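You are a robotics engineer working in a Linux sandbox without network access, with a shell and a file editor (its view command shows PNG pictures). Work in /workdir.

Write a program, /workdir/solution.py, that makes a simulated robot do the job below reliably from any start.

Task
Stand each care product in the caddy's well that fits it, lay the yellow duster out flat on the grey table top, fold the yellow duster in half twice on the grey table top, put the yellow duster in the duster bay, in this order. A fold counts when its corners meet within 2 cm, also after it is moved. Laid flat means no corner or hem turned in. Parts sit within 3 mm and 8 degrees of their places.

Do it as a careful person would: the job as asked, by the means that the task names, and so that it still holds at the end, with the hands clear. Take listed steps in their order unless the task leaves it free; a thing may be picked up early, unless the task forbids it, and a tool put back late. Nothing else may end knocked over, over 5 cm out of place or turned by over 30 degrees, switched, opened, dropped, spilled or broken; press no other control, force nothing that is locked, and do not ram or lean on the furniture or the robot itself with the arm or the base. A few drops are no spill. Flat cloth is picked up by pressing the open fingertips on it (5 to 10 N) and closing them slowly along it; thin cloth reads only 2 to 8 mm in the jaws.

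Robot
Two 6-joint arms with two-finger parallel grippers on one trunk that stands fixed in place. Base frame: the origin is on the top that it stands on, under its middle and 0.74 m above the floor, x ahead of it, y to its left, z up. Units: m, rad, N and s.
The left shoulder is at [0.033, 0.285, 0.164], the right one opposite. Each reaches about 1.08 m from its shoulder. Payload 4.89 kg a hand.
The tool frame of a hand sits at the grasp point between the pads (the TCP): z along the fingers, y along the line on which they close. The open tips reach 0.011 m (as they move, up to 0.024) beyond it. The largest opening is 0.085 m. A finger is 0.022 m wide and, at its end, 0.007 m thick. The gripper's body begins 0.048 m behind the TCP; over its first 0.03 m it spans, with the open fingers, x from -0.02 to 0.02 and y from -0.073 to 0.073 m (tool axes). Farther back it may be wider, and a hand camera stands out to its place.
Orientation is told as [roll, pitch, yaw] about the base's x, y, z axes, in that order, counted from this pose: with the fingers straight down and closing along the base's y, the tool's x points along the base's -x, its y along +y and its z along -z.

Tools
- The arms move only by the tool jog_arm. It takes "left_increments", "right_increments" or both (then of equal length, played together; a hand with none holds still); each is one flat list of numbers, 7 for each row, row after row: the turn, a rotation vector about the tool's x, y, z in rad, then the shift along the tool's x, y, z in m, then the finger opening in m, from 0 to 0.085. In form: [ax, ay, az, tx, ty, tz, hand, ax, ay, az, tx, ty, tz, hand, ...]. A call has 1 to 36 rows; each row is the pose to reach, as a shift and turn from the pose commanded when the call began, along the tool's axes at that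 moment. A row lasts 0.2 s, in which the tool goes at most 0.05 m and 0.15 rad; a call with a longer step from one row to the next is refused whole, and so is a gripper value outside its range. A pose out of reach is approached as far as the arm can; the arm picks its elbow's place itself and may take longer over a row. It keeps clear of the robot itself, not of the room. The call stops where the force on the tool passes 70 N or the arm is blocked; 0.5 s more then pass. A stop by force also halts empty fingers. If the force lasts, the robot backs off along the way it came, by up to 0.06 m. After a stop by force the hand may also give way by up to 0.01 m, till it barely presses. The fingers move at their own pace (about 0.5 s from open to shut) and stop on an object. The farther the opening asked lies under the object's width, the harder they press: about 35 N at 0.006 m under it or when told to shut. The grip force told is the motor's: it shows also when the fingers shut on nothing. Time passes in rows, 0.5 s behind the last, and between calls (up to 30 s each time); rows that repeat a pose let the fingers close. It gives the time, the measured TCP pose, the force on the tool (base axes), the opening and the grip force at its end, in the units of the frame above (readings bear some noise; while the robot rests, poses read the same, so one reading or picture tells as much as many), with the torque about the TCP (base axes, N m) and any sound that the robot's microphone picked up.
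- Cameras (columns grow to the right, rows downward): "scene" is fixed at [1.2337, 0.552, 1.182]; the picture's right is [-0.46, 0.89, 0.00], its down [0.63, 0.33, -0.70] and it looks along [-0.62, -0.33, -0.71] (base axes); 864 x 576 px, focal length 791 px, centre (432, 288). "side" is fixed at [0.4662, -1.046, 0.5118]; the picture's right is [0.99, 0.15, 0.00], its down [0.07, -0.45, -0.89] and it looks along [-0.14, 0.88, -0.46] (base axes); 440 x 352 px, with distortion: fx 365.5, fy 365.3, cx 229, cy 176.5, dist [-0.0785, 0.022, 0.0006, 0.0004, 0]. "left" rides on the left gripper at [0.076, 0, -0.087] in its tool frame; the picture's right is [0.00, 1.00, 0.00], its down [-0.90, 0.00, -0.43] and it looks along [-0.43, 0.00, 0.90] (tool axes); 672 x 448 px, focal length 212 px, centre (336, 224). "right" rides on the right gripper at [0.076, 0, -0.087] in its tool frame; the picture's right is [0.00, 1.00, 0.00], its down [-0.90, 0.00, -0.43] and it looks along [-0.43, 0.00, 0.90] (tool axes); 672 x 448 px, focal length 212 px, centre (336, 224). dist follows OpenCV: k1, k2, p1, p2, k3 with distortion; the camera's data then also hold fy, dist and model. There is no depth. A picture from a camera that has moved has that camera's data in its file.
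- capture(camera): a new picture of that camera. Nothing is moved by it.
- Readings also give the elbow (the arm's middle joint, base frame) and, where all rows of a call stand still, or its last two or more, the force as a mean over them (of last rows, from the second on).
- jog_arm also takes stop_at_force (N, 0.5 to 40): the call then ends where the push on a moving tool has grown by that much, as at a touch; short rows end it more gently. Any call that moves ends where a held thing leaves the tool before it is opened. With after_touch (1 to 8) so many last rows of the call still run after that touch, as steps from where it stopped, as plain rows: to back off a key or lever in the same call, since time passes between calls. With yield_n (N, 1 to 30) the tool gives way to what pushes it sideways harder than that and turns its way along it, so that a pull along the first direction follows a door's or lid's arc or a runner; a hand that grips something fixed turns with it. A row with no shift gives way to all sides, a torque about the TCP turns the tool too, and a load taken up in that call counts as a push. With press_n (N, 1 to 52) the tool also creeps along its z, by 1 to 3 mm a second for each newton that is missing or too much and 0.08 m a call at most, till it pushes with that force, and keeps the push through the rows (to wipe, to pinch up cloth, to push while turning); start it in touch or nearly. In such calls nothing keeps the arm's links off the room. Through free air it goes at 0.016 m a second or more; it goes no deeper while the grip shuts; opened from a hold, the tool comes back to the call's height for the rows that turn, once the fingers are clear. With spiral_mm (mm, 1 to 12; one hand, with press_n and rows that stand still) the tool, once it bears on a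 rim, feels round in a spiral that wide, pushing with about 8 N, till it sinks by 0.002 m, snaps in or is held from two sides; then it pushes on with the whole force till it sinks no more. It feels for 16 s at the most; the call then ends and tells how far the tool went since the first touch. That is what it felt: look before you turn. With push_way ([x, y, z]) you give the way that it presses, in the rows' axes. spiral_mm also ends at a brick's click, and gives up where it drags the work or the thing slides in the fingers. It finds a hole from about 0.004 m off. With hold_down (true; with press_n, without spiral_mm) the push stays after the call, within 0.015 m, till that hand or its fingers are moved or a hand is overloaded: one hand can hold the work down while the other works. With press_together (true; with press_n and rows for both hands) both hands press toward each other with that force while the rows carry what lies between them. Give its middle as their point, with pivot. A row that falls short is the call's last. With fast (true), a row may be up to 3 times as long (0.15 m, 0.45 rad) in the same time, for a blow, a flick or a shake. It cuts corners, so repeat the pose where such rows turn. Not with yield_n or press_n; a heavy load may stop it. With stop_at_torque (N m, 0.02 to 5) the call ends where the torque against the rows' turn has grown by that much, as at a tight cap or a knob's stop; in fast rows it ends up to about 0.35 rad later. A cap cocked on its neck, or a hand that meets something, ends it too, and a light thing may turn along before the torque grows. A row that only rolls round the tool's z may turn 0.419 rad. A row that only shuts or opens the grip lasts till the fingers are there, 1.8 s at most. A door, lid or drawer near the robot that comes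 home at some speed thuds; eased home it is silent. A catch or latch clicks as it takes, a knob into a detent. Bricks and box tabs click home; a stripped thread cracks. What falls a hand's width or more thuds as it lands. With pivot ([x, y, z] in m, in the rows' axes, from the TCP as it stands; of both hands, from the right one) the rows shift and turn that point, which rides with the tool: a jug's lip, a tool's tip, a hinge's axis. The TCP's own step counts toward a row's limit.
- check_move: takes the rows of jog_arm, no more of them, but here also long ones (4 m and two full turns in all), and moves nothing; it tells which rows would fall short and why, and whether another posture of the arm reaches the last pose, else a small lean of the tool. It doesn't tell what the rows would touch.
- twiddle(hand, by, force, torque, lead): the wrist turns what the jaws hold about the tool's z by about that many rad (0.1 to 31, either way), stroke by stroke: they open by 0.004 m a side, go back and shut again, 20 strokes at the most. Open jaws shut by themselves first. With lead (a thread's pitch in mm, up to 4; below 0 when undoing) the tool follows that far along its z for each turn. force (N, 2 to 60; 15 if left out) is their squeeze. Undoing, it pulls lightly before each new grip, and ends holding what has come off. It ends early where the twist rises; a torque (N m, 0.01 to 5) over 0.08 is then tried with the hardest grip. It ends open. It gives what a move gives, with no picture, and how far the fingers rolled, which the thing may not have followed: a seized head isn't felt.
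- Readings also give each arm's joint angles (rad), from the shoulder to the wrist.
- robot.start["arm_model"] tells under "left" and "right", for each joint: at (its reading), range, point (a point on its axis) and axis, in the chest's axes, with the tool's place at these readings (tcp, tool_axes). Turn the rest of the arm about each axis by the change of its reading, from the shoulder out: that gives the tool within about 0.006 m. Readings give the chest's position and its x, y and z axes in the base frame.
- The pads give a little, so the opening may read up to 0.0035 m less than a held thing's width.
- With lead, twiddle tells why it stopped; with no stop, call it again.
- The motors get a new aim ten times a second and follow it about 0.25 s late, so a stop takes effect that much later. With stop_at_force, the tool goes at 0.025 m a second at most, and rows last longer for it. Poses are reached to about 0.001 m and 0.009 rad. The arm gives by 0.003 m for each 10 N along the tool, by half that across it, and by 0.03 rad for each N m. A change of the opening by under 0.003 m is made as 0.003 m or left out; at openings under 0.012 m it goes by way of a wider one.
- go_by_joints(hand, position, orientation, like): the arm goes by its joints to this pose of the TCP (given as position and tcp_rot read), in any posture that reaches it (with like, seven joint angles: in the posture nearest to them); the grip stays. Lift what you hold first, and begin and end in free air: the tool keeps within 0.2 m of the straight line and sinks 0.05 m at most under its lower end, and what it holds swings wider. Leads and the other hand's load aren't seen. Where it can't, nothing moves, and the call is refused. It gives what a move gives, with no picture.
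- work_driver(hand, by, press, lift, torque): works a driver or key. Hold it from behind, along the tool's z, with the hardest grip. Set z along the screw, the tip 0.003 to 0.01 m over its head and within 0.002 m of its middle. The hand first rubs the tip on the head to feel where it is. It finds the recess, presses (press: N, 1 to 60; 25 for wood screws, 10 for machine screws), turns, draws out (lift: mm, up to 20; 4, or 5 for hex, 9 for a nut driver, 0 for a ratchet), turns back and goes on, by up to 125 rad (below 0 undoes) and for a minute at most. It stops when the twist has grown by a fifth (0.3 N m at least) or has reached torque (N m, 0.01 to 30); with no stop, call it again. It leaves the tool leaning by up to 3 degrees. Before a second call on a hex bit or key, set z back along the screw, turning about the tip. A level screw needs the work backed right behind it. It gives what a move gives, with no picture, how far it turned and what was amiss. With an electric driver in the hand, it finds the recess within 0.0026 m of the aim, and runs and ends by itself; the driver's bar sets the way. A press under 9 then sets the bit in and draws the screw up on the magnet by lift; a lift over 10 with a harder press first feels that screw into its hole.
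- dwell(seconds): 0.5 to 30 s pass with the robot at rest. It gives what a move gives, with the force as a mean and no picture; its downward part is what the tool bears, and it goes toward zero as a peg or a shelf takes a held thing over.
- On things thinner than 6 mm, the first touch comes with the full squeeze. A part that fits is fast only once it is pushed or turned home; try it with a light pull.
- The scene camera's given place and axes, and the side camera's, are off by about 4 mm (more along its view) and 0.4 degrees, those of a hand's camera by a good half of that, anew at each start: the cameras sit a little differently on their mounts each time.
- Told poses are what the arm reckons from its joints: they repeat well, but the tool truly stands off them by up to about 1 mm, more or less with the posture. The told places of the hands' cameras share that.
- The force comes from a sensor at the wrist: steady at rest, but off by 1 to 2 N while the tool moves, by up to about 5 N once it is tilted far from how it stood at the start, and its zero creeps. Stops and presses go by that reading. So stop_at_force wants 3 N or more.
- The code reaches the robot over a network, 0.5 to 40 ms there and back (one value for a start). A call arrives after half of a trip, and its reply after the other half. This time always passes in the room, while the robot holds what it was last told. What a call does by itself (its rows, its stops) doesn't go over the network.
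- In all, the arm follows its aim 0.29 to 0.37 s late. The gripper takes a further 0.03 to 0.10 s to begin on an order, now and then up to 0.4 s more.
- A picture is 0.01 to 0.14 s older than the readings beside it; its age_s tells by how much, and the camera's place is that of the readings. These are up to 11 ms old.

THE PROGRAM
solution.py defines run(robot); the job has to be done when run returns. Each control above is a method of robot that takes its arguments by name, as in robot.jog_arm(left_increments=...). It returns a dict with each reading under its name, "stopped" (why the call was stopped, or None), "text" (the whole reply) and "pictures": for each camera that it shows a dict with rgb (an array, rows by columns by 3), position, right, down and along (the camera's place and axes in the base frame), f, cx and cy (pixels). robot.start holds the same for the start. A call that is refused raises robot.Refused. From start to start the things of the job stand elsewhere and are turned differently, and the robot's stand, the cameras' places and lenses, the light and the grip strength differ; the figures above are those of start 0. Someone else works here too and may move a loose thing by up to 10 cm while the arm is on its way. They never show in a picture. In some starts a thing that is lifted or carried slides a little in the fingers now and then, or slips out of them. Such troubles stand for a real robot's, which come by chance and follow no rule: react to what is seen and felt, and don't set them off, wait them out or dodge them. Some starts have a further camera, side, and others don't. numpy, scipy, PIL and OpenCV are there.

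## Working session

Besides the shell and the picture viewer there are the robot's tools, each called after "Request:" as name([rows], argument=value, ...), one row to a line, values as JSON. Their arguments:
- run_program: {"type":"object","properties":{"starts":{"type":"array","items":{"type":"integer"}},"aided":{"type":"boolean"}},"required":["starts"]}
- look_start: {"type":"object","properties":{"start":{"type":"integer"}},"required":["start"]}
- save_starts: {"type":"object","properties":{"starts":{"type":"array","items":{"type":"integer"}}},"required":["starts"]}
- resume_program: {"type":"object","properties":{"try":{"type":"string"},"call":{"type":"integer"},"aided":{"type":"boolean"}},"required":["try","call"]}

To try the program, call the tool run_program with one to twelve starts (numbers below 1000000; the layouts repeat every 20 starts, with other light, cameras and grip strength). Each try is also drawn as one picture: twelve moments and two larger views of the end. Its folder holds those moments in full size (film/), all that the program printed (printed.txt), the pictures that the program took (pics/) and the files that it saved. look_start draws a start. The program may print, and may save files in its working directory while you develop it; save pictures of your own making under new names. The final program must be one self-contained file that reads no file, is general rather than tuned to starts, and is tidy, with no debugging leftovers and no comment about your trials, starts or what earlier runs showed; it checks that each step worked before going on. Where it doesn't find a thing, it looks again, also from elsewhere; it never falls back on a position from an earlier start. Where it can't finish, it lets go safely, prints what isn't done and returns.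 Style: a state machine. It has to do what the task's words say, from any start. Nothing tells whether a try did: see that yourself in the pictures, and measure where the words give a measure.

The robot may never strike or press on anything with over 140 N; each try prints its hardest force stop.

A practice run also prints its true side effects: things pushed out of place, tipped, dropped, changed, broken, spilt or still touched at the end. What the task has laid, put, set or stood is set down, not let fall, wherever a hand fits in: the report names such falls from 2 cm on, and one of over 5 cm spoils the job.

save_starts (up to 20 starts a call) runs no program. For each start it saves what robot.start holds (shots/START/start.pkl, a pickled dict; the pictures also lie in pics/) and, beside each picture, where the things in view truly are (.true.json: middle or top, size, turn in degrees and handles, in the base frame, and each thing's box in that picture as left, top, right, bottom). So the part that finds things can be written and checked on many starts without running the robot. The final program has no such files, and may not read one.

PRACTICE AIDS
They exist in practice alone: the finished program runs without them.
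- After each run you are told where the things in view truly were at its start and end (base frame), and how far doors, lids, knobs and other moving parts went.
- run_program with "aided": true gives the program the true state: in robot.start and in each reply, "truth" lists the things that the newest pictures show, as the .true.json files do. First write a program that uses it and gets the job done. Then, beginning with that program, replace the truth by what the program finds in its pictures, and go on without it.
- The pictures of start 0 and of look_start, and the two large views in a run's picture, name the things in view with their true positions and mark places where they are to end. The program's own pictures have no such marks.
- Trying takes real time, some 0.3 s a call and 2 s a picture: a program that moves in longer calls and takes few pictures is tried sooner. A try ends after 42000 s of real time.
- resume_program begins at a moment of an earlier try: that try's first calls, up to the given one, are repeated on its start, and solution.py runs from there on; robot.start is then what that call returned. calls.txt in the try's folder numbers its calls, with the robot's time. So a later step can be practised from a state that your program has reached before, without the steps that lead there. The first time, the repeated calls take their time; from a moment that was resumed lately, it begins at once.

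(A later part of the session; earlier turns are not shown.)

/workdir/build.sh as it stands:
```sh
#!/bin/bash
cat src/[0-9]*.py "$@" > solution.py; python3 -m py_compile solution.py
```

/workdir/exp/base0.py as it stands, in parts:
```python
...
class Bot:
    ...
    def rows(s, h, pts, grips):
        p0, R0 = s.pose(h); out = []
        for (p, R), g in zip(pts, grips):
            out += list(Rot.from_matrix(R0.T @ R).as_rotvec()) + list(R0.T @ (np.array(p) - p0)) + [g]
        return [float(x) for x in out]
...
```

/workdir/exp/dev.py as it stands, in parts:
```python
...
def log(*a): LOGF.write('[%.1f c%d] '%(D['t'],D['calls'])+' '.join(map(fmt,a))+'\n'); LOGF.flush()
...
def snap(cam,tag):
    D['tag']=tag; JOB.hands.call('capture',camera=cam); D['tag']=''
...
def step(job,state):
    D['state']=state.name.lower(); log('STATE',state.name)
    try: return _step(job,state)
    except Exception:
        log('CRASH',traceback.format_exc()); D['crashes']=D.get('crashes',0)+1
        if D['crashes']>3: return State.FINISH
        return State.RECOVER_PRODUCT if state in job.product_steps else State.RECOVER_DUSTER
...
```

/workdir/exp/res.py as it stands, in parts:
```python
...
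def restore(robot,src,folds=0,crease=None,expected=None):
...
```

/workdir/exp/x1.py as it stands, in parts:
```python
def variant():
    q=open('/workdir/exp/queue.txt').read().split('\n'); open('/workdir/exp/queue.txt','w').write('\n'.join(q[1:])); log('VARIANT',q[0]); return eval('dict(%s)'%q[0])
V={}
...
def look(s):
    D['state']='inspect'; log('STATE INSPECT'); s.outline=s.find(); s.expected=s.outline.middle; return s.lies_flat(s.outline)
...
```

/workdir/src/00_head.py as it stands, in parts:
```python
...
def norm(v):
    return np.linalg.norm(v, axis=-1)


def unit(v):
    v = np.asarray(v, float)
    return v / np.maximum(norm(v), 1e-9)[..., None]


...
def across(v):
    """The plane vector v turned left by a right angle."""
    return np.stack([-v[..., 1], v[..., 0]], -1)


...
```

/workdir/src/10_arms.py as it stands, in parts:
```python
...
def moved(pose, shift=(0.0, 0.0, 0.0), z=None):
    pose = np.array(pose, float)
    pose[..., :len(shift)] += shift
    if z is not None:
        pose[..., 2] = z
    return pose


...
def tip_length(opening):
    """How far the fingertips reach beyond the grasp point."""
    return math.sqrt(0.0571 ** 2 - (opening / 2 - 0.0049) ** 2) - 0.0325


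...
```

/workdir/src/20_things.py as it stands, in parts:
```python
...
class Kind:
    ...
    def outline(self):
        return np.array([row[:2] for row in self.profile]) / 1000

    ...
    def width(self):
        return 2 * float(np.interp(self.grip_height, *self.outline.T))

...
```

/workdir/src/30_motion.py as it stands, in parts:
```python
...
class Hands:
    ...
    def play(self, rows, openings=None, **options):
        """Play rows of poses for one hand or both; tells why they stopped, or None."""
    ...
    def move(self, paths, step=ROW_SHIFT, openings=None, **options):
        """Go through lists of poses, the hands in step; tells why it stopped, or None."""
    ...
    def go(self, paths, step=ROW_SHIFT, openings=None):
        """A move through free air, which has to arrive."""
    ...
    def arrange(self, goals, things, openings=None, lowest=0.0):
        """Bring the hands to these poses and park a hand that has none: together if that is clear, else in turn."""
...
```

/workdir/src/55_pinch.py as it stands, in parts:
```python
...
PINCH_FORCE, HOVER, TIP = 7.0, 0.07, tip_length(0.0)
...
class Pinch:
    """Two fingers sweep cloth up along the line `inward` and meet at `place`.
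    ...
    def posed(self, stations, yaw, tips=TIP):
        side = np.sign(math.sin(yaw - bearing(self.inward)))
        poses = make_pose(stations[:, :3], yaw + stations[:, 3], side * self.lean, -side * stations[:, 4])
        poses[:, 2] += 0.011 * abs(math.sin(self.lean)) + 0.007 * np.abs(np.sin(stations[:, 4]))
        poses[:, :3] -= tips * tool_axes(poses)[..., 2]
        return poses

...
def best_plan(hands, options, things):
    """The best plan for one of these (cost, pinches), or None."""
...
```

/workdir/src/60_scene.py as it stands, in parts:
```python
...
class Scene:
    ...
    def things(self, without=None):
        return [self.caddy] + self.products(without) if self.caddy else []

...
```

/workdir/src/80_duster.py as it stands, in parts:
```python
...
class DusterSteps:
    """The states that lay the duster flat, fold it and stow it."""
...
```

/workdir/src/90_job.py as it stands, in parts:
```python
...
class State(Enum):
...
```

```bash
cd /workdir; grep -E "STATE|find|press_n|lies_flat" runs/017_start4/log.txt | sed -E 's/corners.*TRUE/TRUE/' | cut -c1-230; python3 caps.py 8 0.85 017_4:1-30
```

```text
[316.4 c6]   jog 6 {'press_n': 6.0}  l [0.2737, 0.1422, 0.0269, -1.567, -0.004, -0.004] w 0.0024 F [2.4, -1.4, 5.7] r [0.2717, -0.1427, 0.0268, -1.573, -0.002, 0.0] w 0.0032 F [2.1, 1.6, 4.3]
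[319.5 c9]   jog 12 {'press_n': 6.0}  l [0.2474, 0.1426, 0.0222, -1.567, -0.003, 0.0] w 0.0532 F [1.9, 1.2, 6.8] r [0.2452, -0.1428, 0.0219, -1.573, -0.004, 0.0] w 0.052 F [1.9, -0.6, 6.5]
[320.9 c12] STATE INSPECT
[324.0 c14]   find 0.4s area 0.959 cut 0.00 sides [283.0, 329.0, 318.0, 321.0] dent 10 TRUE 0.92 0.017 [[0.527, 0.15, 0.002], [0.494, -0.163, 0.003], [0.206, -0.15, 0.001], [0.205, 0.163, 0.001]] pairs [288.0, 313.0, 315.0, 322.0,
[324.0 c14]   lies_flat 0.0s False
[324.0 c14] STATE SMOOTH
[331.2 c17]   jog 9 {'press_n': 5}  l [0.5718, 0.1519, 0.0255, 1.477, -0.002, -0.004] w 0.0 F [-1.9, 0.0, 5.3] r [0.5423, -0.1704, 0.0233, 1.48, -0.005, -0.002] w 0.0 F [-0.7, 0.8, 3.5]
[332.5 c18] STATE INSPECT
[335.4 c20]   find 0.4s area 1.004 cut 0.00 sides [310.0, 328.0, 326.0, 316.0] dent 9 TRUE 0.96 0.018 [[0.575, 0.152, 0.002], [0.505, -0.162, 0.004], [0.214, -0.122, 0.001], [0.255, 0.197, 0.001]] pairs [294.0, 322.0, 322.0, 323.0
[335.4 c20]   lies_flat 0.0s False
[335.4 c20] STATE SPREAD
[344.3 c24]   jog 11 {'press_n': 7.0}  l [0.514, 0.1509, 0.0259, 1.353, -0.003, -0.007] w 0.006 F [2.9, -0.6, 6.6] r [0.4549, -0.1298, 0.0265, 1.358, -0.004, -0.009] w 0.0065 F [2.6, -0.2, 7.7]
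[356.5 c32]   jog 6 {'press_n': 6.0}  l [0.4777, 0.1441, 0.026, 1.564, 0.004, -0.002] w 0.0024 F [-1.9, -1.6, 5.9] r [0.4787, -0.1445, 0.0265, 1.573, -0.004, 0.002] w 0.0024 F [-0.2, 1.1, 4.8]
[359.7 c35]   jog 12 {'press_n': 6.0}  l [0.5039, 0.1437, 0.0223, 1.564, 0.0, -0.005] w 0.0529 F [-1.4, -0.1, 5.2] r [0.5059, -0.1445, 0.0212, 1.573, -0.002, 0.002] w 0.0529 F [-0.4, 0.7, 6.0]
[361.0 c38] STATE INSPECT
[364.2 c40]   find 0.4s area 1.017 cut 0.00 sides [325.0, 310.0, 328.0, 320.0] dent 9 TRUE 0.97 0.017 [[0.531, 0.156, 0.001], [0.548, -0.161, 0.004], [0.23, -0.195, 0.001], [0.205, 0.127, 0.001]] pairs [317.0, 320.0, 323.0, 327.0,
[364.2 c40]   lies_flat 0.0s False
[364.2 c40] STATE SMOOTH
[371.5 c43]   jog 9 {'press_n': 5}  l [0.577, 0.1587, 0.0258, -1.538, 0.0, 0.007] w 0.0 F [-2.0, -1.6, 4.8] r [0.5968, -0.1634, 0.0244, -1.527, 0.002, 0.002] w 0.0 F [-0.5, 1.9, 4.4]
[372.8 c44] STATE INSPECT
[375.9 c46]   find 0.4s area 1.048 cut 0.00 sides [322.0, 327.0, 331.0, 325.0] dent 9 TRUE 1.0 0.01 [[0.579, 0.163, 0.001], [0.596, -0.164, 0.004], [0.274, -0.185, 0.001], [0.253, 0.136, 0.001]] pairs [322.0, 323.0, 327.0, 327.0, 
[375.9 c46]   lies_flat 0.0s True
[375.9 c46] STATE SPREAD
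[384.7 c50]   jog 11 {'press_n': 7.0}  l [0.3181, 0.1259, 0.0258, -1.466, 0.002, 0.007] w 0.0024 F [0.8, -0.3, -0.8] r [0.3379, -0.1636, 0.0254, -1.463, 0.005, 0.003] w 0.0109 F [-5.7, -3.1, 32.1]
[395.6 c54]   jog 6 {'press_n': 6.0}  l [0.2772, 0.1453, 0.0259, -1.576, -0.002, 0.008] w 0.0024 F [1.8, -0.1, 5.5] r [0.2682, -0.146, 0.0257, -1.565, 0.0, 0.005] w 0.0109 F [2.7, -0.1, 6.2]
[398.7 c55]   jog 12 {'press_n': 6.0}  l [0.2515, 0.1452, 0.022, -1.574, -0.002, 0.008] w 0.0532 F [1.3, -0.5, 5.9] r [0.2419, -0.1455, 0.0219, -1.565, 0.002, 0.002] w 0.0529 F [1.9, -1.0, 8.4]
[400.0 c56] STATE INSPECT
[403.1 c58]   find 0.4s area 1.041 cut 0.00 sides [319.0, 331.0, 328.0, 321.0] dent 3 TRUE 0.99 0.012 [[0.543, 0.149, 0.001], [0.519, -0.178, 0.004], [0.202, -0.16, 0.001], [0.216, 0.162, 0.001]] pairs [318.0, 322.0, 327.0, 328.0,
[403.1 c58]   lies_flat 0.0s True
[403.1 c58] STATE SMOOTH
[410.6 c61]   jog 9 {'press_n': 5}  l [0.1711, 0.1601, 0.0256, 1.534, 0.004, -0.007] w 0.0 F [1.3, -2.0, 5.4] r [0.1595, -0.1566, 0.0252, 1.541, -0.002, -0.004] w 0.0 F [2.2, 1.7, 2.6]
[411.9 c62] STATE INSPECT
[415.2 c64]   find 0.4s area 1.061 cut 0.00 sides [333.0, 329.0, 326.0, 326.0] dent 5 TRUE 1.0 0.006 [[0.495, 0.155, 0.001], [0.479, -0.171, 0.004], [0.154, -0.16, 0.001], [0.169, 0.167, 0.001]] pairs [325.0, 326.0, 326.0, 327.0, 
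[415.2 c64]   lies_flat 0.0s True
```

View /workdir/v/g.png

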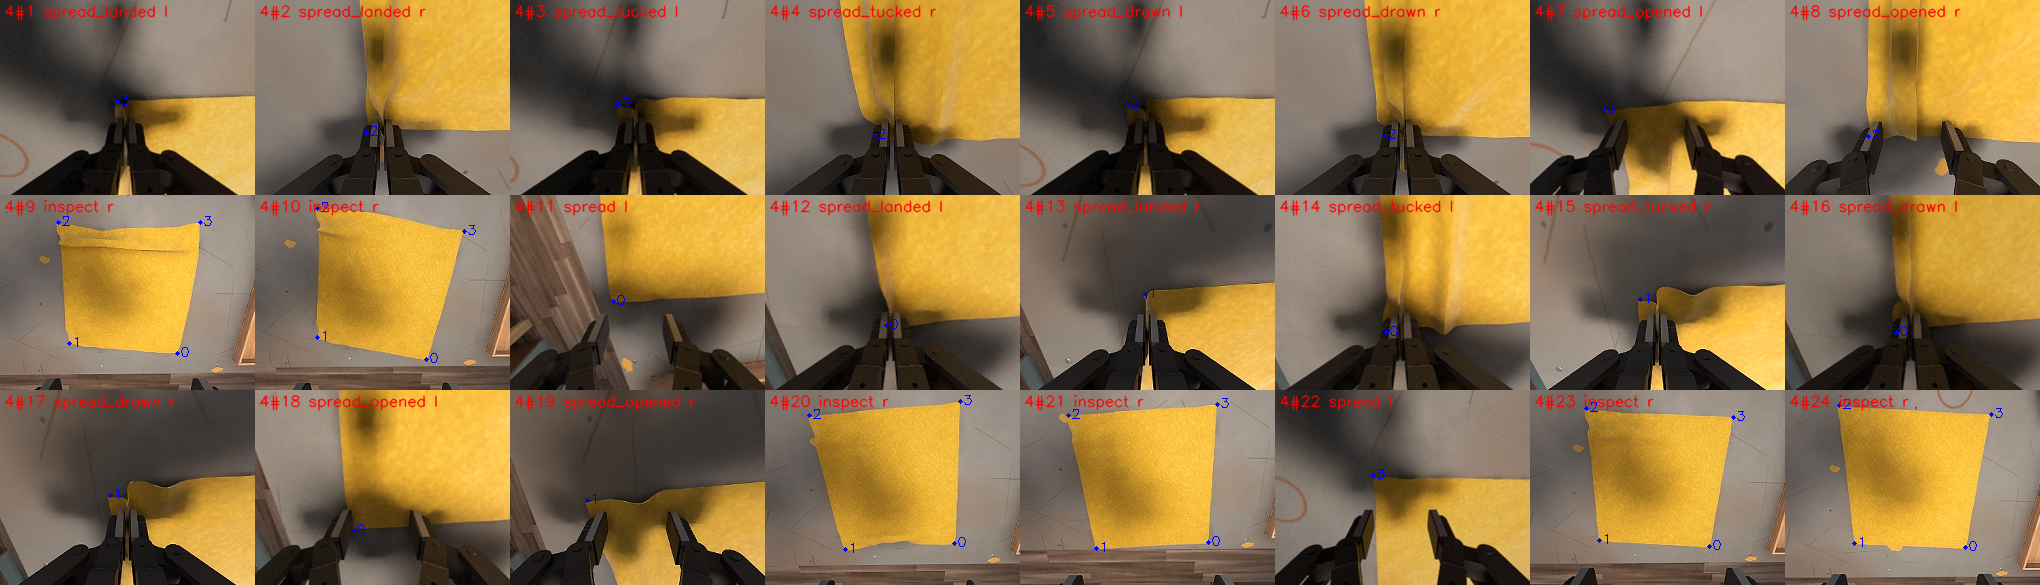

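```bash
cd /workdir; sed -n '/^def variant/,/^def run/p' exp/x1.py | sed '$d' > exp/xlib.py; cat > exp/x2.py <<'E'
def corners(): return np.array(TRUTH['yellow duster']['own_corners'])
def probe(s,inset=.017,force=7,lean=0,opening=.05,steps=8,off=0.0):
    D['state']='probe'; H=s.hands; things=s.scene.things(); fr=s.outline.frame; n=np.roll(fr,-1,0); i=np.argmax(across(unit(n-fr))@s.crease); a,b=fr[i],n[i]; along=unit(b-a); body=across(along)
    p=(a+b)/2+inset*body+off*along
    pinch=Pinch(p,along,opening,False,lean=-lean,way=np.array([[*p,0,0,0]]))
    plan=best_plan(H,[(0,[pinch])],things); (h,(_,q)),=plan.items()
    H.arrange({h:q[0]},things,{h:opening}); snap(h,'before'); c0=corners()
    op=opening*(1-np.clip(np.arange(-1,steps+2)/steps,0,1)); st=np.tile([*p,.003,0,0],(len(op),1)); rows=pinch.posed(st,q[1,3],np.array([[tip_length(o)] for o in op]))
    H.go({h:rows[0]}); H.play({h:rows},{h:op},press_n=force); snap(h,'pinched'); c1=corners(); w=H.width(h)
    op=op[::-1]; H.play({h:np.array([moved(H.aim[h],(0,0,(tip_length(o)-TIP)*math.cos(lean))) for o in op])},{h:op},press_n=force)
    H.go({h:moved(H.aim[h],(0,0,.06))}); snap(h,'undone'); c2=corners()
    order=np.lexsort((c0[:,2],np.sign((c0[:,:2]-p)@along)))
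    log('PROBE',dict(inset=inset,force=force,lean=lean,opening=opening,steps=steps),'w',round(w*1000,1),'ids',order,'z',c0[order,2]*1000,'moved',(((c1-c0)[order,:2]@along)*1000).round(),'after',(((c2-c0)[order,:2]@along)*1000).round(),'in',(((c0[order,:2]-a)@body)*1000).round())
def run(robot):
    V.update(variant()); restore(robot,'016_start4'); s=JOB.duster; H=s.hands; s.expected=np.array([.324,0.]); look(s)
    JOB.step(State.FOLD); look(s)
    for k in V['probes']: probe(s,**k)
    look(s)
E
./build.sh exp/dev.py exp/res.py exp/xlib.py exp/x2.py; printf 'probes=[{},dict(force=12),dict(force=4),dict(inset=.005),dict(lean=.45,inset=.025),dict(lean=.45,inset=.012),dict(force=20)]\n' > exp/queue.txt; tail -3 runs/017_start4/calls.txt
```

```text
234 411.9 s jog_arm
235 415.2 s jog_arm
236 415.5 s capture
```

Request:
resume_program(try="017_start4", call=236, aided=true)

```text
start 4: the program crashed; ended at 538 s after 70 calls; force stops 0; side effects: none; picture: runs/018_start4/film.png
truly, at the start (base frame, m): oak oil bottle middle [0.12, -0.176, 0.053], turned -69.0 degrees; touch-up paint pot middle [0.313, -0.306, 0.03], turned 118.0 degrees; wax brush middle [0.2, -0.114, 0.053], turned 82.0 degrees; scratch pen middle [0.252, -0.201, 0.038], turned 115.0 degrees; beeswax tin middle [0.453, -0.138, 0.022], turned -169.0 degrees; glue bottle middle [0.37, -0.071, 0.044], turned 171.0 degrees; wax filler stick middle [0.487, -0.249, 0.03], turned 126.0 degrees; yellow duster middle [0.343, 0.08, 0.019], its own corners [[0.348, -0.016, 0.001], [0.301, 0.112, 0.004], [0.386, 0.199, 0.001], [0.392, 0.011, 0.001]], 28% lying open; grey table top top [0.25, 0.1, 0.0], turned 90.0 degrees; duster bay top [0.442, 0.43, 0.006], turned 90.0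 degrees; oak caddy middle [0.385, 0.43, 0.017], turned 90.0 degrees
truly, at the end (base frame, m): oak oil bottle middle [0.251, 0.35, 0.059], turned -68.0 degrees; touch-up paint pot middle [0.254, 0.507, 0.036], turned 88.0 degrees; wax brush middle [0.243, 0.404, 0.059], turned 172.0 degrees; scratch pen middle [0.243, 0.449, 0.044], turned 85.0 degrees; beeswax tin middle [0.301, 0.43, 0.028], turned -168.0 degrees; glue bottle middle [0.311, 0.356, 0.05], turned 169.0 degrees; wax filler stick middle [0.312, 0.504, 0.036], turned 90.0 degrees; yellow duster middle [0.346, 0.006, 0.004], its own corners [[0.267, 0.158, 0.001], [0.259, -0.123, 0.001], [0.259, -0.126, 0.002], [0.25, 0.118, 0.001]], 48% lying open; grey table top top [0.25, 0.1, 0.0], turned 90.0 degrees; duster bay top [0.442, 0.43, 0.006], turned 90.0 degrees; oak caddy middle [0.385, 0.43, 0.017], turned 90.0 degrees
Traceback (most recent call last):
  File "solution.py", line 2437, in run
    for k in V['probes']: probe(s,**k)
                          ~~~~~^^^^^^^
  File "solution.py", line 2431, in probe
    H.go({h:moved(H.aim[h],(0,0,.06))}); snap(h,'undone'); c2=corners()
    ~~~~^^^^^^^^^^^^^^^^^^^^^^^^^^^^^^^
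  File "solution.py", line 557, in go
    raise Trouble(stopped)
<run_path>.Trouble: stopped in row 2 (right hand): the held thing left the tool; the commanded pose is now the measured one
```

```bash
cd /workdir; grep -E "STATE|find|PROBE|CRASH|PRINT" runs/018_start4/log.txt | sed -E 's/corners.*TRUE/TRUE/' | cut -c1-260
```

```text
[415.5 c0] STATE INSPECT
[416.4 c2]   find 0.4s area 1.061 cut 0.00 sides [333.0, 328.0, 325.0, 326.0] dent 6 TRUE 1.0 0.006 [[0.495, 0.155, 0.001], [0.479, -0.171, 0.004], [0.154, -0.16, 0.001], [0.169, 0.167, 0.001]] pairs [325.0, 326.0, 326.0, 327.0, 459.0, 464.0]
[416.4 c2] STATE FOLD
[438.7 c13] STATE INSPECT
[442.2 c15]   find 0.4s area 0.537 cut 0.00 sides [333.0, 164.0, 330.0, 163.0] dent 3 TRUE 0.5 0.007 [[0.284, 0.166, 0.001], [0.284, -0.162, 0.001], [0.284, -0.165, 0.003], [0.283, 0.163, 0.004]] pairs [4.0, 4.0, 325.0, 328.0, 328.0, 331.0]
[453.2 c23] PROBE {'inset': 0.017, 'force': 7, 'lean': 0, 'opening': 0.05, 'steps': 8} w 2.4 ids [0, 3, 1, 2] z [1.0, 4.0, 1.0, 3.0] moved [7.0, 22.0, -11.0, -22.0] after [3.0, 18.0, -1.0, -10.0] in [1.0, -0.0, -1.0, -1.0]
[468.1 c31] PROBE {'inset': 0.017, 'force': 12, 'lean': 0, 'opening': 0.05, 'steps': 8} w 2.7 ids [0, 3, 1, 2] z [1.0, 4.0, 1.0, 3.0] moved [14.0, 12.0, -19.0, -19.0] after [-0.0, -5.0, -11.0, -8.0] in [-1.0, -11.0, -2.0, -8.0]
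[483.0 c39] PROBE {'inset': 0.017, 'force': 4, 'lean': 0, 'opening': 0.05, 'steps': 8} w 4.4 ids [0, 3, 1, 2] z [1.0, 4.0, 1.0, 2.0] moved [13.0, 13.0, -24.0, -24.0] after [3.0, 4.0, -2.0, 0.0] in [-7.0, -15.0, -12.0, -16.0]
[493.0 c47] PROBE {'inset': 0.005, 'force': 7, 'lean': 0, 'opening': 0.05, 'steps': 8} w 11.6 ids [0, 3, 1, 2] z [1.0, 4.0, 1.0, 2.0] moved [8.0, 8.0, -20.0, -18.0] after [3.0, 2.0, 0.0, 2.0] in [-12.0, -18.0, -14.0, -16.0]
[504.0 c55] PROBE {'inset': 0.025, 'force': 7, 'lean': 0.45, 'opening': 0.05, 'steps': 8} w 7.1 ids [0, 3, 1, 2] z [1.0, 4.0, 1.0, 2.0] moved [8.0, 32.0, -27.0, -25.0] after [-10.0, 11.0, -2.0, 0.0] in [-14.0, -20.0, -14.0, -15.0]
[518.0 c63] PROBE {'inset': 0.012, 'force': 7, 'lean': 0.45, 'opening': 0.05, 'steps': 8} w 4.4 ids [0, 3, 1, 2] z [1.0, 2.0, 1.0, 3.0] moved [14.0, 13.0, -20.0, -20.0] after [-5.0, -7.0, -1.0, 0.0] in [-11.0, -27.0, -14.0, -14.0]
```

```bash
cd /workdir; python3 - <<'E'
s=open('exp/x2.py').read()
s=s[:s.index('def run(robot)')].replace("H.go({h:moved(H.aim[h],(0,0,.06))}); snap","H.move({h:moved(H.aim[h],(0,0,.03))}); H.move({h:moved(H.aim[h],z=.09)}); snap")
s+='''def run(robot):
    V.update(variant()); restore(robot,'016_start4',1,(1,0),np.array([.365,0.])); s=JOB.duster; H=s.hands; look(s)
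    for k,off in zip(V['probes'],(0,-.09,.09)): probe(s,off=off,**k)
'''
open('exp/x2.py','w').write(s)
E
./build.sh exp/dev.py exp/res.py exp/xlib.py exp/x2.py; cat > exp/queue.txt <<'E'
probes=3*[dict(force=14)]
probes=3*[dict(force=4)]
probes=3*[dict(force=28)]
probes=3*[dict(force=7,inset=.004)]
E
sed -n 249,253p runs/018_start4/calls.txt
```

```text
249 438.7 s jog_arm
250 442.2 s jog_arm
251 442.4 s capture
252 444.7 s jog_arm
253 444.8 s capture
```

Request:
resume_program(try="018_start4", call=251, aided=true)

```text
start 4: the program ran to its end; ended at 487 s after 29 calls; force stops 0; side effects: none; picture: runs/019_start4/film.png
truly, at the start (base frame, m): oak oil bottle middle [0.12, -0.176, 0.053], turned -69.0 degrees; touch-up paint pot middle [0.313, -0.306, 0.03], turned 118.0 degrees; wax brush middle [0.2, -0.114, 0.053], turned 82.0 degrees; scratch pen middle [0.252, -0.201, 0.038], turned 115.0 degrees; beeswax tin middle [0.453, -0.138, 0.022], turned -169.0 degrees; glue bottle middle [0.37, -0.071, 0.044], turned 171.0 degrees; wax filler stick middle [0.487, -0.249, 0.03], turned 126.0 degrees; yellow duster middle [0.343, 0.08, 0.019], its own corners [[0.348, -0.016, 0.001], [0.301, 0.112, 0.004], [0.386, 0.199, 0.001], [0.392, 0.011, 0.001]], 28% lying open; grey table top top [0.25, 0.1, 0.0], turned 90.0 degrees; duster bay top [0.442, 0.43, 0.006], turned 90.0 degrees; oak caddy middle [0.385, 0.43, 0.017], turned 90.0 degrees
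truly, at the end (base frame, m): oak oil bottle middle [0.251, 0.35, 0.059], turned -68.0 degrees; touch-up paint pot middle [0.254, 0.507, 0.036], turned 88.0 degrees; wax brush middle [0.243, 0.404, 0.059], turned 172.0 degrees; scratch pen middle [0.243, 0.449, 0.044], turned 85.0 degrees; beeswax tin middle [0.301, 0.43, 0.028], turned -168.0 degrees; glue bottle middle [0.311, 0.356, 0.05], turned 169.0 degrees; wax filler stick middle [0.312, 0.504, 0.036], turned 90.0 degrees; yellow duster middle [0.339, 0.001, 0.003], its own corners [[0.261, 0.15, 0.001], [0.263, -0.148, 0.001], [0.256, -0.139, 0.002], [0.265, 0.154, 0.005]], 48% lying open; grey table top top [0.25, 0.1, 0.0], turned 90.0 degrees; duster bay top [0.442, 0.43, 0.006], turned 90.0 degrees; oak caddy middle [0.385, 0.43, 0.017], turned 90.0 degrees
```

Request:
resume_program(try="018_start4", call=251, aided=true)

```text
start 4: the program ran to its end; ended at 490 s after 29 calls; force stops 0; side effects: none; picture: runs/020_start4/film.png
truly, at the start (base frame, m): oak oil bottle middle [0.12, -0.176, 0.053], turned -69.0 degrees; touch-up paint pot middle [0.313, -0.306, 0.03], turned 118.0 degrees; wax brush middle [0.2, -0.114, 0.053], turned 82.0 degrees; scratch pen middle [0.252, -0.201, 0.038], turned 115.0 degrees; beeswax tin middle [0.453, -0.138, 0.022], turned -169.0 degrees; glue bottle middle [0.37, -0.071, 0.044], turned 171.0 degrees; wax filler stick middle [0.487, -0.249, 0.03], turned 126.0 degrees; yellow duster middle [0.343, 0.08, 0.019], its own corners [[0.348, -0.016, 0.001], [0.301, 0.112, 0.004], [0.386, 0.199, 0.001], [0.392, 0.011, 0.001]], 28% lying open; grey table top top [0.25, 0.1, 0.0], turned 90.0 degrees; duster bay top [0.442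, 0.43, 0.006], turned 90.0 degrees; oak caddy middle [0.385, 0.43, 0.017], turned 90.0 degrees
truly, at the end (base frame, m): oak oil bottle middle [0.251, 0.35, 0.059], turned -68.0 degrees; touch-up paint pot middle [0.254, 0.507, 0.036], turned 88.0 degrees; wax brush middle [0.243, 0.404, 0.059], turned 172.0 degrees; scratch pen middle [0.243, 0.449, 0.044], turned 85.0 degrees; beeswax tin middle [0.301, 0.43, 0.028], turned -168.0 degrees; glue bottle middle [0.311, 0.356, 0.05], turned 169.0 degrees; wax filler stick middle [0.312, 0.504, 0.036], turned 90.0 degrees; yellow duster middle [0.353, 0.003, 0.004], its own corners [[0.279, 0.156, 0.001], [0.271, -0.147, 0.001], [0.264, -0.137, 0.003], [0.272, 0.145, 0.004]], 48% lying open; grey table top top [0.25, 0.1, 0.0], turned 90.0 degrees; duster bay top [0.442, 0.43, 0.006], turned 90.0 degrees; oak caddy middle [0.385, 0.43, 0.017], turned 90.0 degrees
```

Request:
resume_program(try="018_start4", call=251, aided=true)

```text
start 4: the program ran to its end; ended at 506 s after 29 calls; force stops 0; side effects: none; picture: runs/021_start4/film.png
truly, at the start (base frame, m): oak oil bottle middle [0.12, -0.176, 0.053], turned -69.0 degrees; touch-up paint pot middle [0.313, -0.306, 0.03], turned 118.0 degrees; wax brush middle [0.2, -0.114, 0.053], turned 82.0 degrees; scratch pen middle [0.252, -0.201, 0.038], turned 115.0 degrees; beeswax tin middle [0.453, -0.138, 0.022], turned -169.0 degrees; glue bottle middle [0.37, -0.071, 0.044], turned 171.0 degrees; wax filler stick middle [0.487, -0.249, 0.03], turned 126.0 degrees; yellow duster middle [0.343, 0.08, 0.019], its own corners [[0.348, -0.016, 0.001], [0.301, 0.112, 0.004], [0.386, 0.199, 0.001], [0.392, 0.011, 0.001]],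 28% lying open; grey table top top [0.25, 0.1, 0.0], turned 90.0 degrees; duster bay top [0.442, 0.43, 0.006], turned 90.0 degrees; oak caddy middle [0.385, 0.43, 0.017], turned 90.0 degrees
truly, at the end (base frame, m): oak oil bottle middle [0.251, 0.35, 0.059], turned -68.0 degrees; touch-up paint pot middle [0.254, 0.507, 0.036], turned 88.0 degrees; wax brush middle [0.243, 0.404, 0.059], turned 172.0 degrees; scratch pen middle [0.243, 0.449, 0.044], turned 85.0 degrees; beeswax tin middle [0.301, 0.43, 0.028], turned -168.0 degrees; glue bottle middle [0.311, 0.356, 0.05], turned 169.0 degrees; wax filler stick middle [0.312, 0.504, 0.036], turned 90.0 degrees; yellow duster middle [0.349, -0.003, 0.004], its own corners [[0.27, 0.146, 0.001], [0.267, -0.136, 0.001], [0.267, -0.142, 0.001], [0.267, 0.134, 0.003]], 47% lying open; grey table top top [0.25, 0.1, 0.0], turned 90.0 degrees; duster bay top [0.442, 0.43, 0.006], turned 90.0 degrees; oak caddy middle [0.385, 0.43, 0.017], turned 90.0 degrees
```

Request:
resume_program(try="018_start4", call=251, aided=true)

```text
start 4: the program ran to its end; ended at 489 s after 29 calls; force stops 0; side effects: none; picture: runs/022_start4/film.png
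truly, at the start (base frame, m): oak oil bottle middle [0.12, -0.176, 0.053], turned -69.0 degrees; touch-up paint pot middle [0.313, -0.306, 0.03], turned 118.0 degrees; wax brush middle [0.2, -0.114, 0.053], turned 82.0 degrees; scratch pen middle [0.252, -0.201, 0.038], turned 115.0 degrees; beeswax tin middle [0.453, -0.138, 0.022], turned -169.0 degrees; glue bottle middle [0.37, -0.071, 0.044], turned 171.0 degrees; wax filler stick middle [0.487, -0.249, 0.03], turned 126.0 degrees; yellow duster middle [0.343, 0.08, 0.019], its own corners [[0.348, -0.016, 0.001], [0.301, 0.112, 0.004], [0.386, 0.199, 0.001], [0.392, 0.011, 0.001]], 28% lying open; grey table top top [0.25, 0.1, 0.0], turned 90.0 degrees; duster bay top [0.442, 0.43, 0.006], turned 90.0 degrees; oak caddy middle [0.385, 0.43, 0.017], turned 90.0 degrees
truly, at the end (base frame, m): oak oil bottle middle [0.251, 0.35, 0.059], turned -68.0 degrees; touch-up paint pot middle [0.254, 0.507, 0.036], turned 88.0 degrees; wax brush middle [0.243, 0.404, 0.059], turned 172.0 degrees; scratch pen middle [0.243, 0.449, 0.044], turned 85.0 degrees; beeswax tin middle [0.301, 0.43, 0.028], turned -168.0 degrees; glue bottle middle [0.311, 0.356, 0.05], turned 169.0 degrees; wax filler stick middle [0.312, 0.504, 0.036], turned 90.0 degrees; yellow duster middle [0.35, 0.0, 0.003], its own corners [[0.28, 0.164, 0.001], [0.262, -0.141, 0.001], [0.26, -0.14, 0.004], [0.271, 0.147, 0.005]], 49% lying open; grey table top top [0.25, 0.1, 0.0], turned 90.0 degrees; duster bay top [0.442, 0.43, 0.006], turned 90.0 degrees; oak caddy middle [0.385, 0.43, 0.017], turned 90.0 degrees
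```

```bash
cd /workdir; grep -hE "PROBE|CRASH|PRINT|VARI" runs/{019,020,021,022}_start4/log.txt | cut -c1-260
```

```text
[0.0 c0] VARIANT probes=3*[dict(force=14)]
[456.6 c11] PROBE {'inset': 0.017, 'force': 14, 'lean': 0, 'opening': 0.05, 'steps': 8} w 2.4 ids [0, 3, 1, 2] z [1.0, 4.0, 1.0, 3.0] moved [19.0, 25.0, -27.0, -25.0] after [7.0, 12.0, -12.0, -8.0] in [-0.0, -1.0, -1.0, -1.0]
[471.2 c20] PROBE {'inset': 0.017, 'force': 14, 'lean': 0, 'opening': 0.05, 'steps': 8} w 2.4 ids [0, 3, 1, 2] z [1.0, 4.0, 1.0, 1.0] moved [20.0, 23.0, -6.0, -22.0] after [12.0, -0.0, -6.0, -22.0] in [-9.0, -10.0, -12.0, -9.0]
[486.5 c29] PROBE {'inset': 0.017, 'force': 14, 'lean': 0, 'opening': 0.05, 'steps': 8} w 2.4 ids [0, 3, 1, 2] z [1.0, 5.0, 1.0, 2.0] moved [-3.0, -3.0, -20.0, -16.0] after [-3.0, -3.0, 4.0, 4.0] in [-19.0, -15.0, -16.0, -24.0]
[0.0 c0] VARIANT probes=3*[dict(force=4)]
[455.3 c11] PROBE {'inset': 0.017, 'force': 4, 'lean': 0, 'opening': 0.05, 'steps': 8} w 2.4 ids [0, 3, 1, 2] z [1.0, 4.0, 1.0, 3.0] moved [7.0, 22.0, -9.0, -21.0] after [4.0, 18.0, -0.0, -11.0] in [-1.0, -2.0, -1.0, -1.0]
[472.7 c20] PROBE {'inset': 0.017, 'force': 4, 'lean': 0, 'opening': 0.05, 'steps': 8} w 4.4 ids [0, 3, 1, 2] z [1.0, 4.0, 1.0, 2.0] moved [24.0, 24.0, -15.0, -15.0] after [6.0, 1.0, -15.0, -15.0] in [-3.0, -13.0, -2.0, -10.0]
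[489.8 c29] PROBE {'inset': 0.017, 'force': 4, 'lean': 0, 'opening': 0.05, 'steps': 8} w 4.8 ids [0, 3, 1, 2] z [1.0, 4.0, 1.0, 3.0] moved [0.0, -1.0, -4.0, -31.0] after [0.0, -1.0, -0.0, -2.0] in [-6.0, -13.0, -12.0, -19.0]
[0.0 c0] VARIANT probes=3*[dict(force=28)]
[462.3 c11] PROBE {'inset': 0.017, 'force': 28, 'lean': 0, 'opening': 0.05, 'steps': 8} w 3.2 ids [0, 3, 1, 2] z [1.0, 4.0, 1.0, 3.0] moved [21.0, 24.0, -27.0, -25.0] after [20.0, 22.0, -23.0, -21.0] in [-1.0, -2.0, -1.0, -1.0]
[480.9 c20] PROBE {'inset': 0.017, 'force': 28, 'lean': 0, 'opening': 0.05, 'steps': 8} w 4.8 ids [0, 3, 1, 2] z [1.0, 2.0, 1.0, 3.0] moved [17.0, 21.0, 2.0, 1.0] after [7.0, 14.0, 2.0, 1.0] in [-14.0, -15.0, -18.0, -19.0]
[505.6 c29] PROBE {'inset': 0.017, 'force': 28, 'lean': 0, 'opening': 0.05, 'steps': 8} w 11.2 ids [0, 3, 1, 2] z [1.0, 2.0, 1.0, 3.0] moved [-7.0, -6.0, -18.0, -18.0] after [-7.0, -7.0, -5.0, -3.0] in [-15.0, -17.0, -18.0, -18.0]
[0.0 c0] VARIANT probes=3*[dict(force=7,inset=.004)]
[461.0 c11] PROBE {'inset': 0.004, 'force': 7, 'lean': 0, 'opening': 0.05, 'steps': 8} w 3.6 ids [0, 3, 1, 2] z [1.0, 4.0, 1.0, 3.0] moved [7.0, 22.0, -9.0, -21.0] after [4.0, 18.0, -1.0, -12.0] in [-1.0, -2.0, -1.0, -1.0]
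[474.9 c20] PROBE {'inset': 0.004, 'force': 7, 'lean': 0, 'opening': 0.05, 'steps': 8} w 11.6 ids [0, 3, 1, 2] z [1.0, 4.0, 1.0, 2.0] moved [22.0, 20.0, -16.0, -15.0] after [1.0, 0.0, -15.0, -15.0] in [-3.0, -14.0, -2.0, -10.0]
[488.8 c29] PROBE {'inset': 0.004, 'force': 7, 'lean': 0, 'opening': 0.05, 'steps': 8} w 2.4 ids [0, 3, 1, 2] z [1.0, 5.0, 1.0, 3.0] moved [-3.0, -2.0, -18.0, -32.0] after [-3.0, -2.0, -5.0, 2.0] in [-7.0, -14.0, -12.0, -20.0]
```

```bash
cd /workdir; cat > exp/x3.py <<'E'
def corners(): return np.array(TRUTH['yellow duster']['own_corners'])
def report(tag,c0=None):
    c=corners(); d=norm(c[:,None]-c); log('RESULT',tag,'gap',round(d.max()*1000),((c-(c.mean(0)*[1,1,0] if c0 is None else c0))*1000).round().astype(int).tolist())
_sweep=DusterSteps.sweep
def sweep(s):
    global PINCH_FORCE
    PINCH_FORCE=V.get('force',7) if D['state']=='fold' and s.folds==1 else V.get('stow',7) if D['state']=='stow' else 7
    c0=corners(); _sweep(s); snap(next(iter(s.plan)),'pinched'); report('pinched w %s'%[round(s.hands.width(h)*1000,1) for h in s.plan],c0)
DusterSteps.sweep=sweep
def run(robot):
    V.update(variant()); restore(robot,'016_start4',1,(1,0),np.array([.365,0.])); s=JOB.duster; H=s.hands; look(s)
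    JOB.step(State.FOLD); look(s); report('folded')
    if 'stow' in V: JOB.step(State.STOW); look(s); report('stowed')
E
./build.sh exp/dev.py exp/res.py exp/xlib.py exp/x3.py; cat > exp/queue.txt <<'E'
force=16,stow=7
force=24
E
```

```text
(no output)
```

Request:
resume_program(try="018_start4", call=251, aided=true)

```text
start 4: the program ran to its end; ended at 493 s after 30 calls; force stops 0; side effects: none; picture: runs/023_start4/film.png
truly, at the start (base frame, m): oak oil bottle middle [0.12, -0.176, 0.053], turned -69.0 degrees; touch-up paint pot middle [0.313, -0.306, 0.03], turned 118.0 degrees; wax brush middle [0.2, -0.114, 0.053], turned 82.0 degrees; scratch pen middle [0.252, -0.201, 0.038], turned 115.0 degrees; beeswax tin middle [0.453, -0.138, 0.022], turned -169.0 degrees; glue bottle middle [0.37, -0.071, 0.044], turned 171.0 degrees; wax filler stick middle [0.487, -0.249, 0.03], turned 126.0 degrees; yellow duster middle [0.343, 0.08, 0.019], its own corners [[0.348, -0.016, 0.001], [0.301, 0.112, 0.004], [0.386, 0.199, 0.001], [0.392, 0.011, 0.001]], 28% lying open; grey table top top [0.25, 0.1, 0.0], turned 90.0 degrees; duster bay top [0.442, 0.43, 0.006], turned 90.0 degrees; oak caddy middle [0.385, 0.43, 0.017], turned 90.0 degrees
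truly, at the end (base frame, m): oak oil bottle middle [0.251, 0.35, 0.059], turned -68.0 degrees; touch-up paint pot middle [0.254, 0.507, 0.036], turned 88.0 degrees; wax brush middle [0.243, 0.404, 0.059], turned 172.0 degrees; scratch pen middle [0.243, 0.449, 0.044], turned 85.0 degrees; beeswax tin middle [0.301, 0.43, 0.028], turned -168.0 degrees; glue bottle middle [0.311, 0.356, 0.05], turned 169.0 degrees; wax filler stick middle [0.312, 0.504, 0.036], turned 90.0 degrees; yellow duster middle [0.435, 0.424, 0.01], its own corners [[0.357, 0.345, 0.009], [0.358, 0.344, 0.011], [0.36, 0.348, 0.013], [0.354, 0.352, 0.007]], 27% lying open; grey table top top [0.25, 0.1, 0.0], turned 90.0 degrees; duster bay top [0.442, 0.43, 0.006], turned 90.0 degrees; oak caddy middle [0.385, 0.43, 0.017], turned 90.0 degrees
```

Request:
resume_program(try="018_start4", call=251, aided=true)

```text
start 4: the program ran to its end; ended at 477 s after 17 calls; force stops 0; side effects: none; picture: runs/024_start4/film.png
truly, at the start (base frame, m): oak oil bottle middle [0.12, -0.176, 0.053], turned -69.0 degrees; touch-up paint pot middle [0.313, -0.306, 0.03], turned 118.0 degrees; wax brush middle [0.2, -0.114, 0.053], turned 82.0 degrees; scratch pen middle [0.252, -0.201, 0.038], turned 115.0 degrees; beeswax tin middle [0.453, -0.138, 0.022], turned -169.0 degrees; glue bottle middle [0.37, -0.071, 0.044], turned 171.0 degrees; wax filler stick middle [0.487, -0.249, 0.03], turned 126.0 degrees; yellow duster middle [0.343, 0.08, 0.019], its own corners [[0.348, -0.016, 0.001], [0.301, 0.112, 0.004], [0.386, 0.199, 0.001], [0.392, 0.011, 0.001]], 28% lying open; grey table top top [0.25, 0.1, 0.0], turned 90.0 degrees; duster bay top [0.442, 0.43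, 0.006], turned 90.0 degrees; oak caddy middle [0.385, 0.43, 0.017], turned 90.0 degrees
truly, at the end (base frame, m): oak oil bottle middle [0.251, 0.35, 0.059], turned -68.0 degrees; touch-up paint pot middle [0.254, 0.507, 0.036], turned 88.0 degrees; wax brush middle [0.243, 0.404, 0.059], turned 172.0 degrees; scratch pen middle [0.243, 0.449, 0.044], turned 85.0 degrees; beeswax tin middle [0.301, 0.43, 0.028], turned -168.0 degrees; glue bottle middle [0.311, 0.356, 0.05], turned 169.0 degrees; wax filler stick middle [0.312, 0.504, 0.036], turned 90.0 degrees; yellow duster middle [0.368, -0.014, 0.004], its own corners [[0.291, -0.095, 0.004], [0.295, -0.097, 0.004], [0.291, -0.094, 0.007], [0.288, -0.085, 0.001]], 26% lying open; grey table top top [0.25, 0.1, 0.0], turned 90.0 degrees; duster bay top [0.442, 0.43, 0.006], turned 90.0 degrees; oak caddy middle [0.385, 0.43, 0.017], turned 90.0 degrees
```

```bash
cd /workdir; grep -hE "RESULT|CRASH|PRINT|VARI|press_n" runs/{023,024}_start4/log.txt | cut -c1-260; python3 caps.py 7 0.95 023_4:2-13 024_4:2-7
```

```text
[0.0 c0] VARIANT force=16,stow=7
[457.8 c6]   jog 11 {'press_n': 16}  l [0.433, -0.0004, 0.0279, 0.014, 0.443, -0.003] w 0.0056 F [0.6, -1.3, 17.2] r [0.3052, -0.0004, 0.0271, 0.009, -0.457, 0.007] w 0.0048 F [-3.9, -3.4, 26.3]
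[457.8 c7] RESULT pinched w [5.6, 4.8] gap 292 [[0, -22, 0], [2, 20, 0], [3, 17, -1], [1, -24, -1]]
[473.5 c17] RESULT folded gap 18 [[3, -4, 1], [4, -6, 2], [-3, 1, 6], [-5, 10, 1]]
[482.8 c21]   jog 11 {'press_n': 7, 'push_way': [0.0, 0.11904761904761907, 0.9928885458091927]}  l [0.3746, 0.0468, 0.0263, 0.033, -0.003, -0.307] w 0.0077 F [0.2, 3.1, 5.9]
[482.8 c22] RESULT pinched w [7.7] gap 18 [[-4, -4, 0], [-5, -4, 0], [-4, -3, 0], [-4, -4, 0]]
[493.2 c30] RESULT stowed gap 10 [[0, -2, 9], [1, -3, 11], [3, 1, 13], [-3, 5, 7]]
[0.0 c0] VARIANT force=24
[457.2 c6]   jog 11 {'press_n': 24}  l [0.4327, -0.0016, 0.0281, 0.011, 0.447, -0.009] w 0.0044 F [0.2, -3.5, 26.5] r [0.3065, -0.0001, 0.0275, 0.002, -0.459, 0.005] w 0.0065 F [-1.6, -6.2, 27.9]
[457.2 c7] RESULT pinched w [4.4, 6.5] gap 293 [[13, -20, 0], [4, 21, 0], [5, 18, -1], [14, -21, -1]]
[477.1 c17] RESULT folded gap 14 [[0, -2, 4], [4, -4, 4], [0, -1, 7], [-3, 8, 1]]
```

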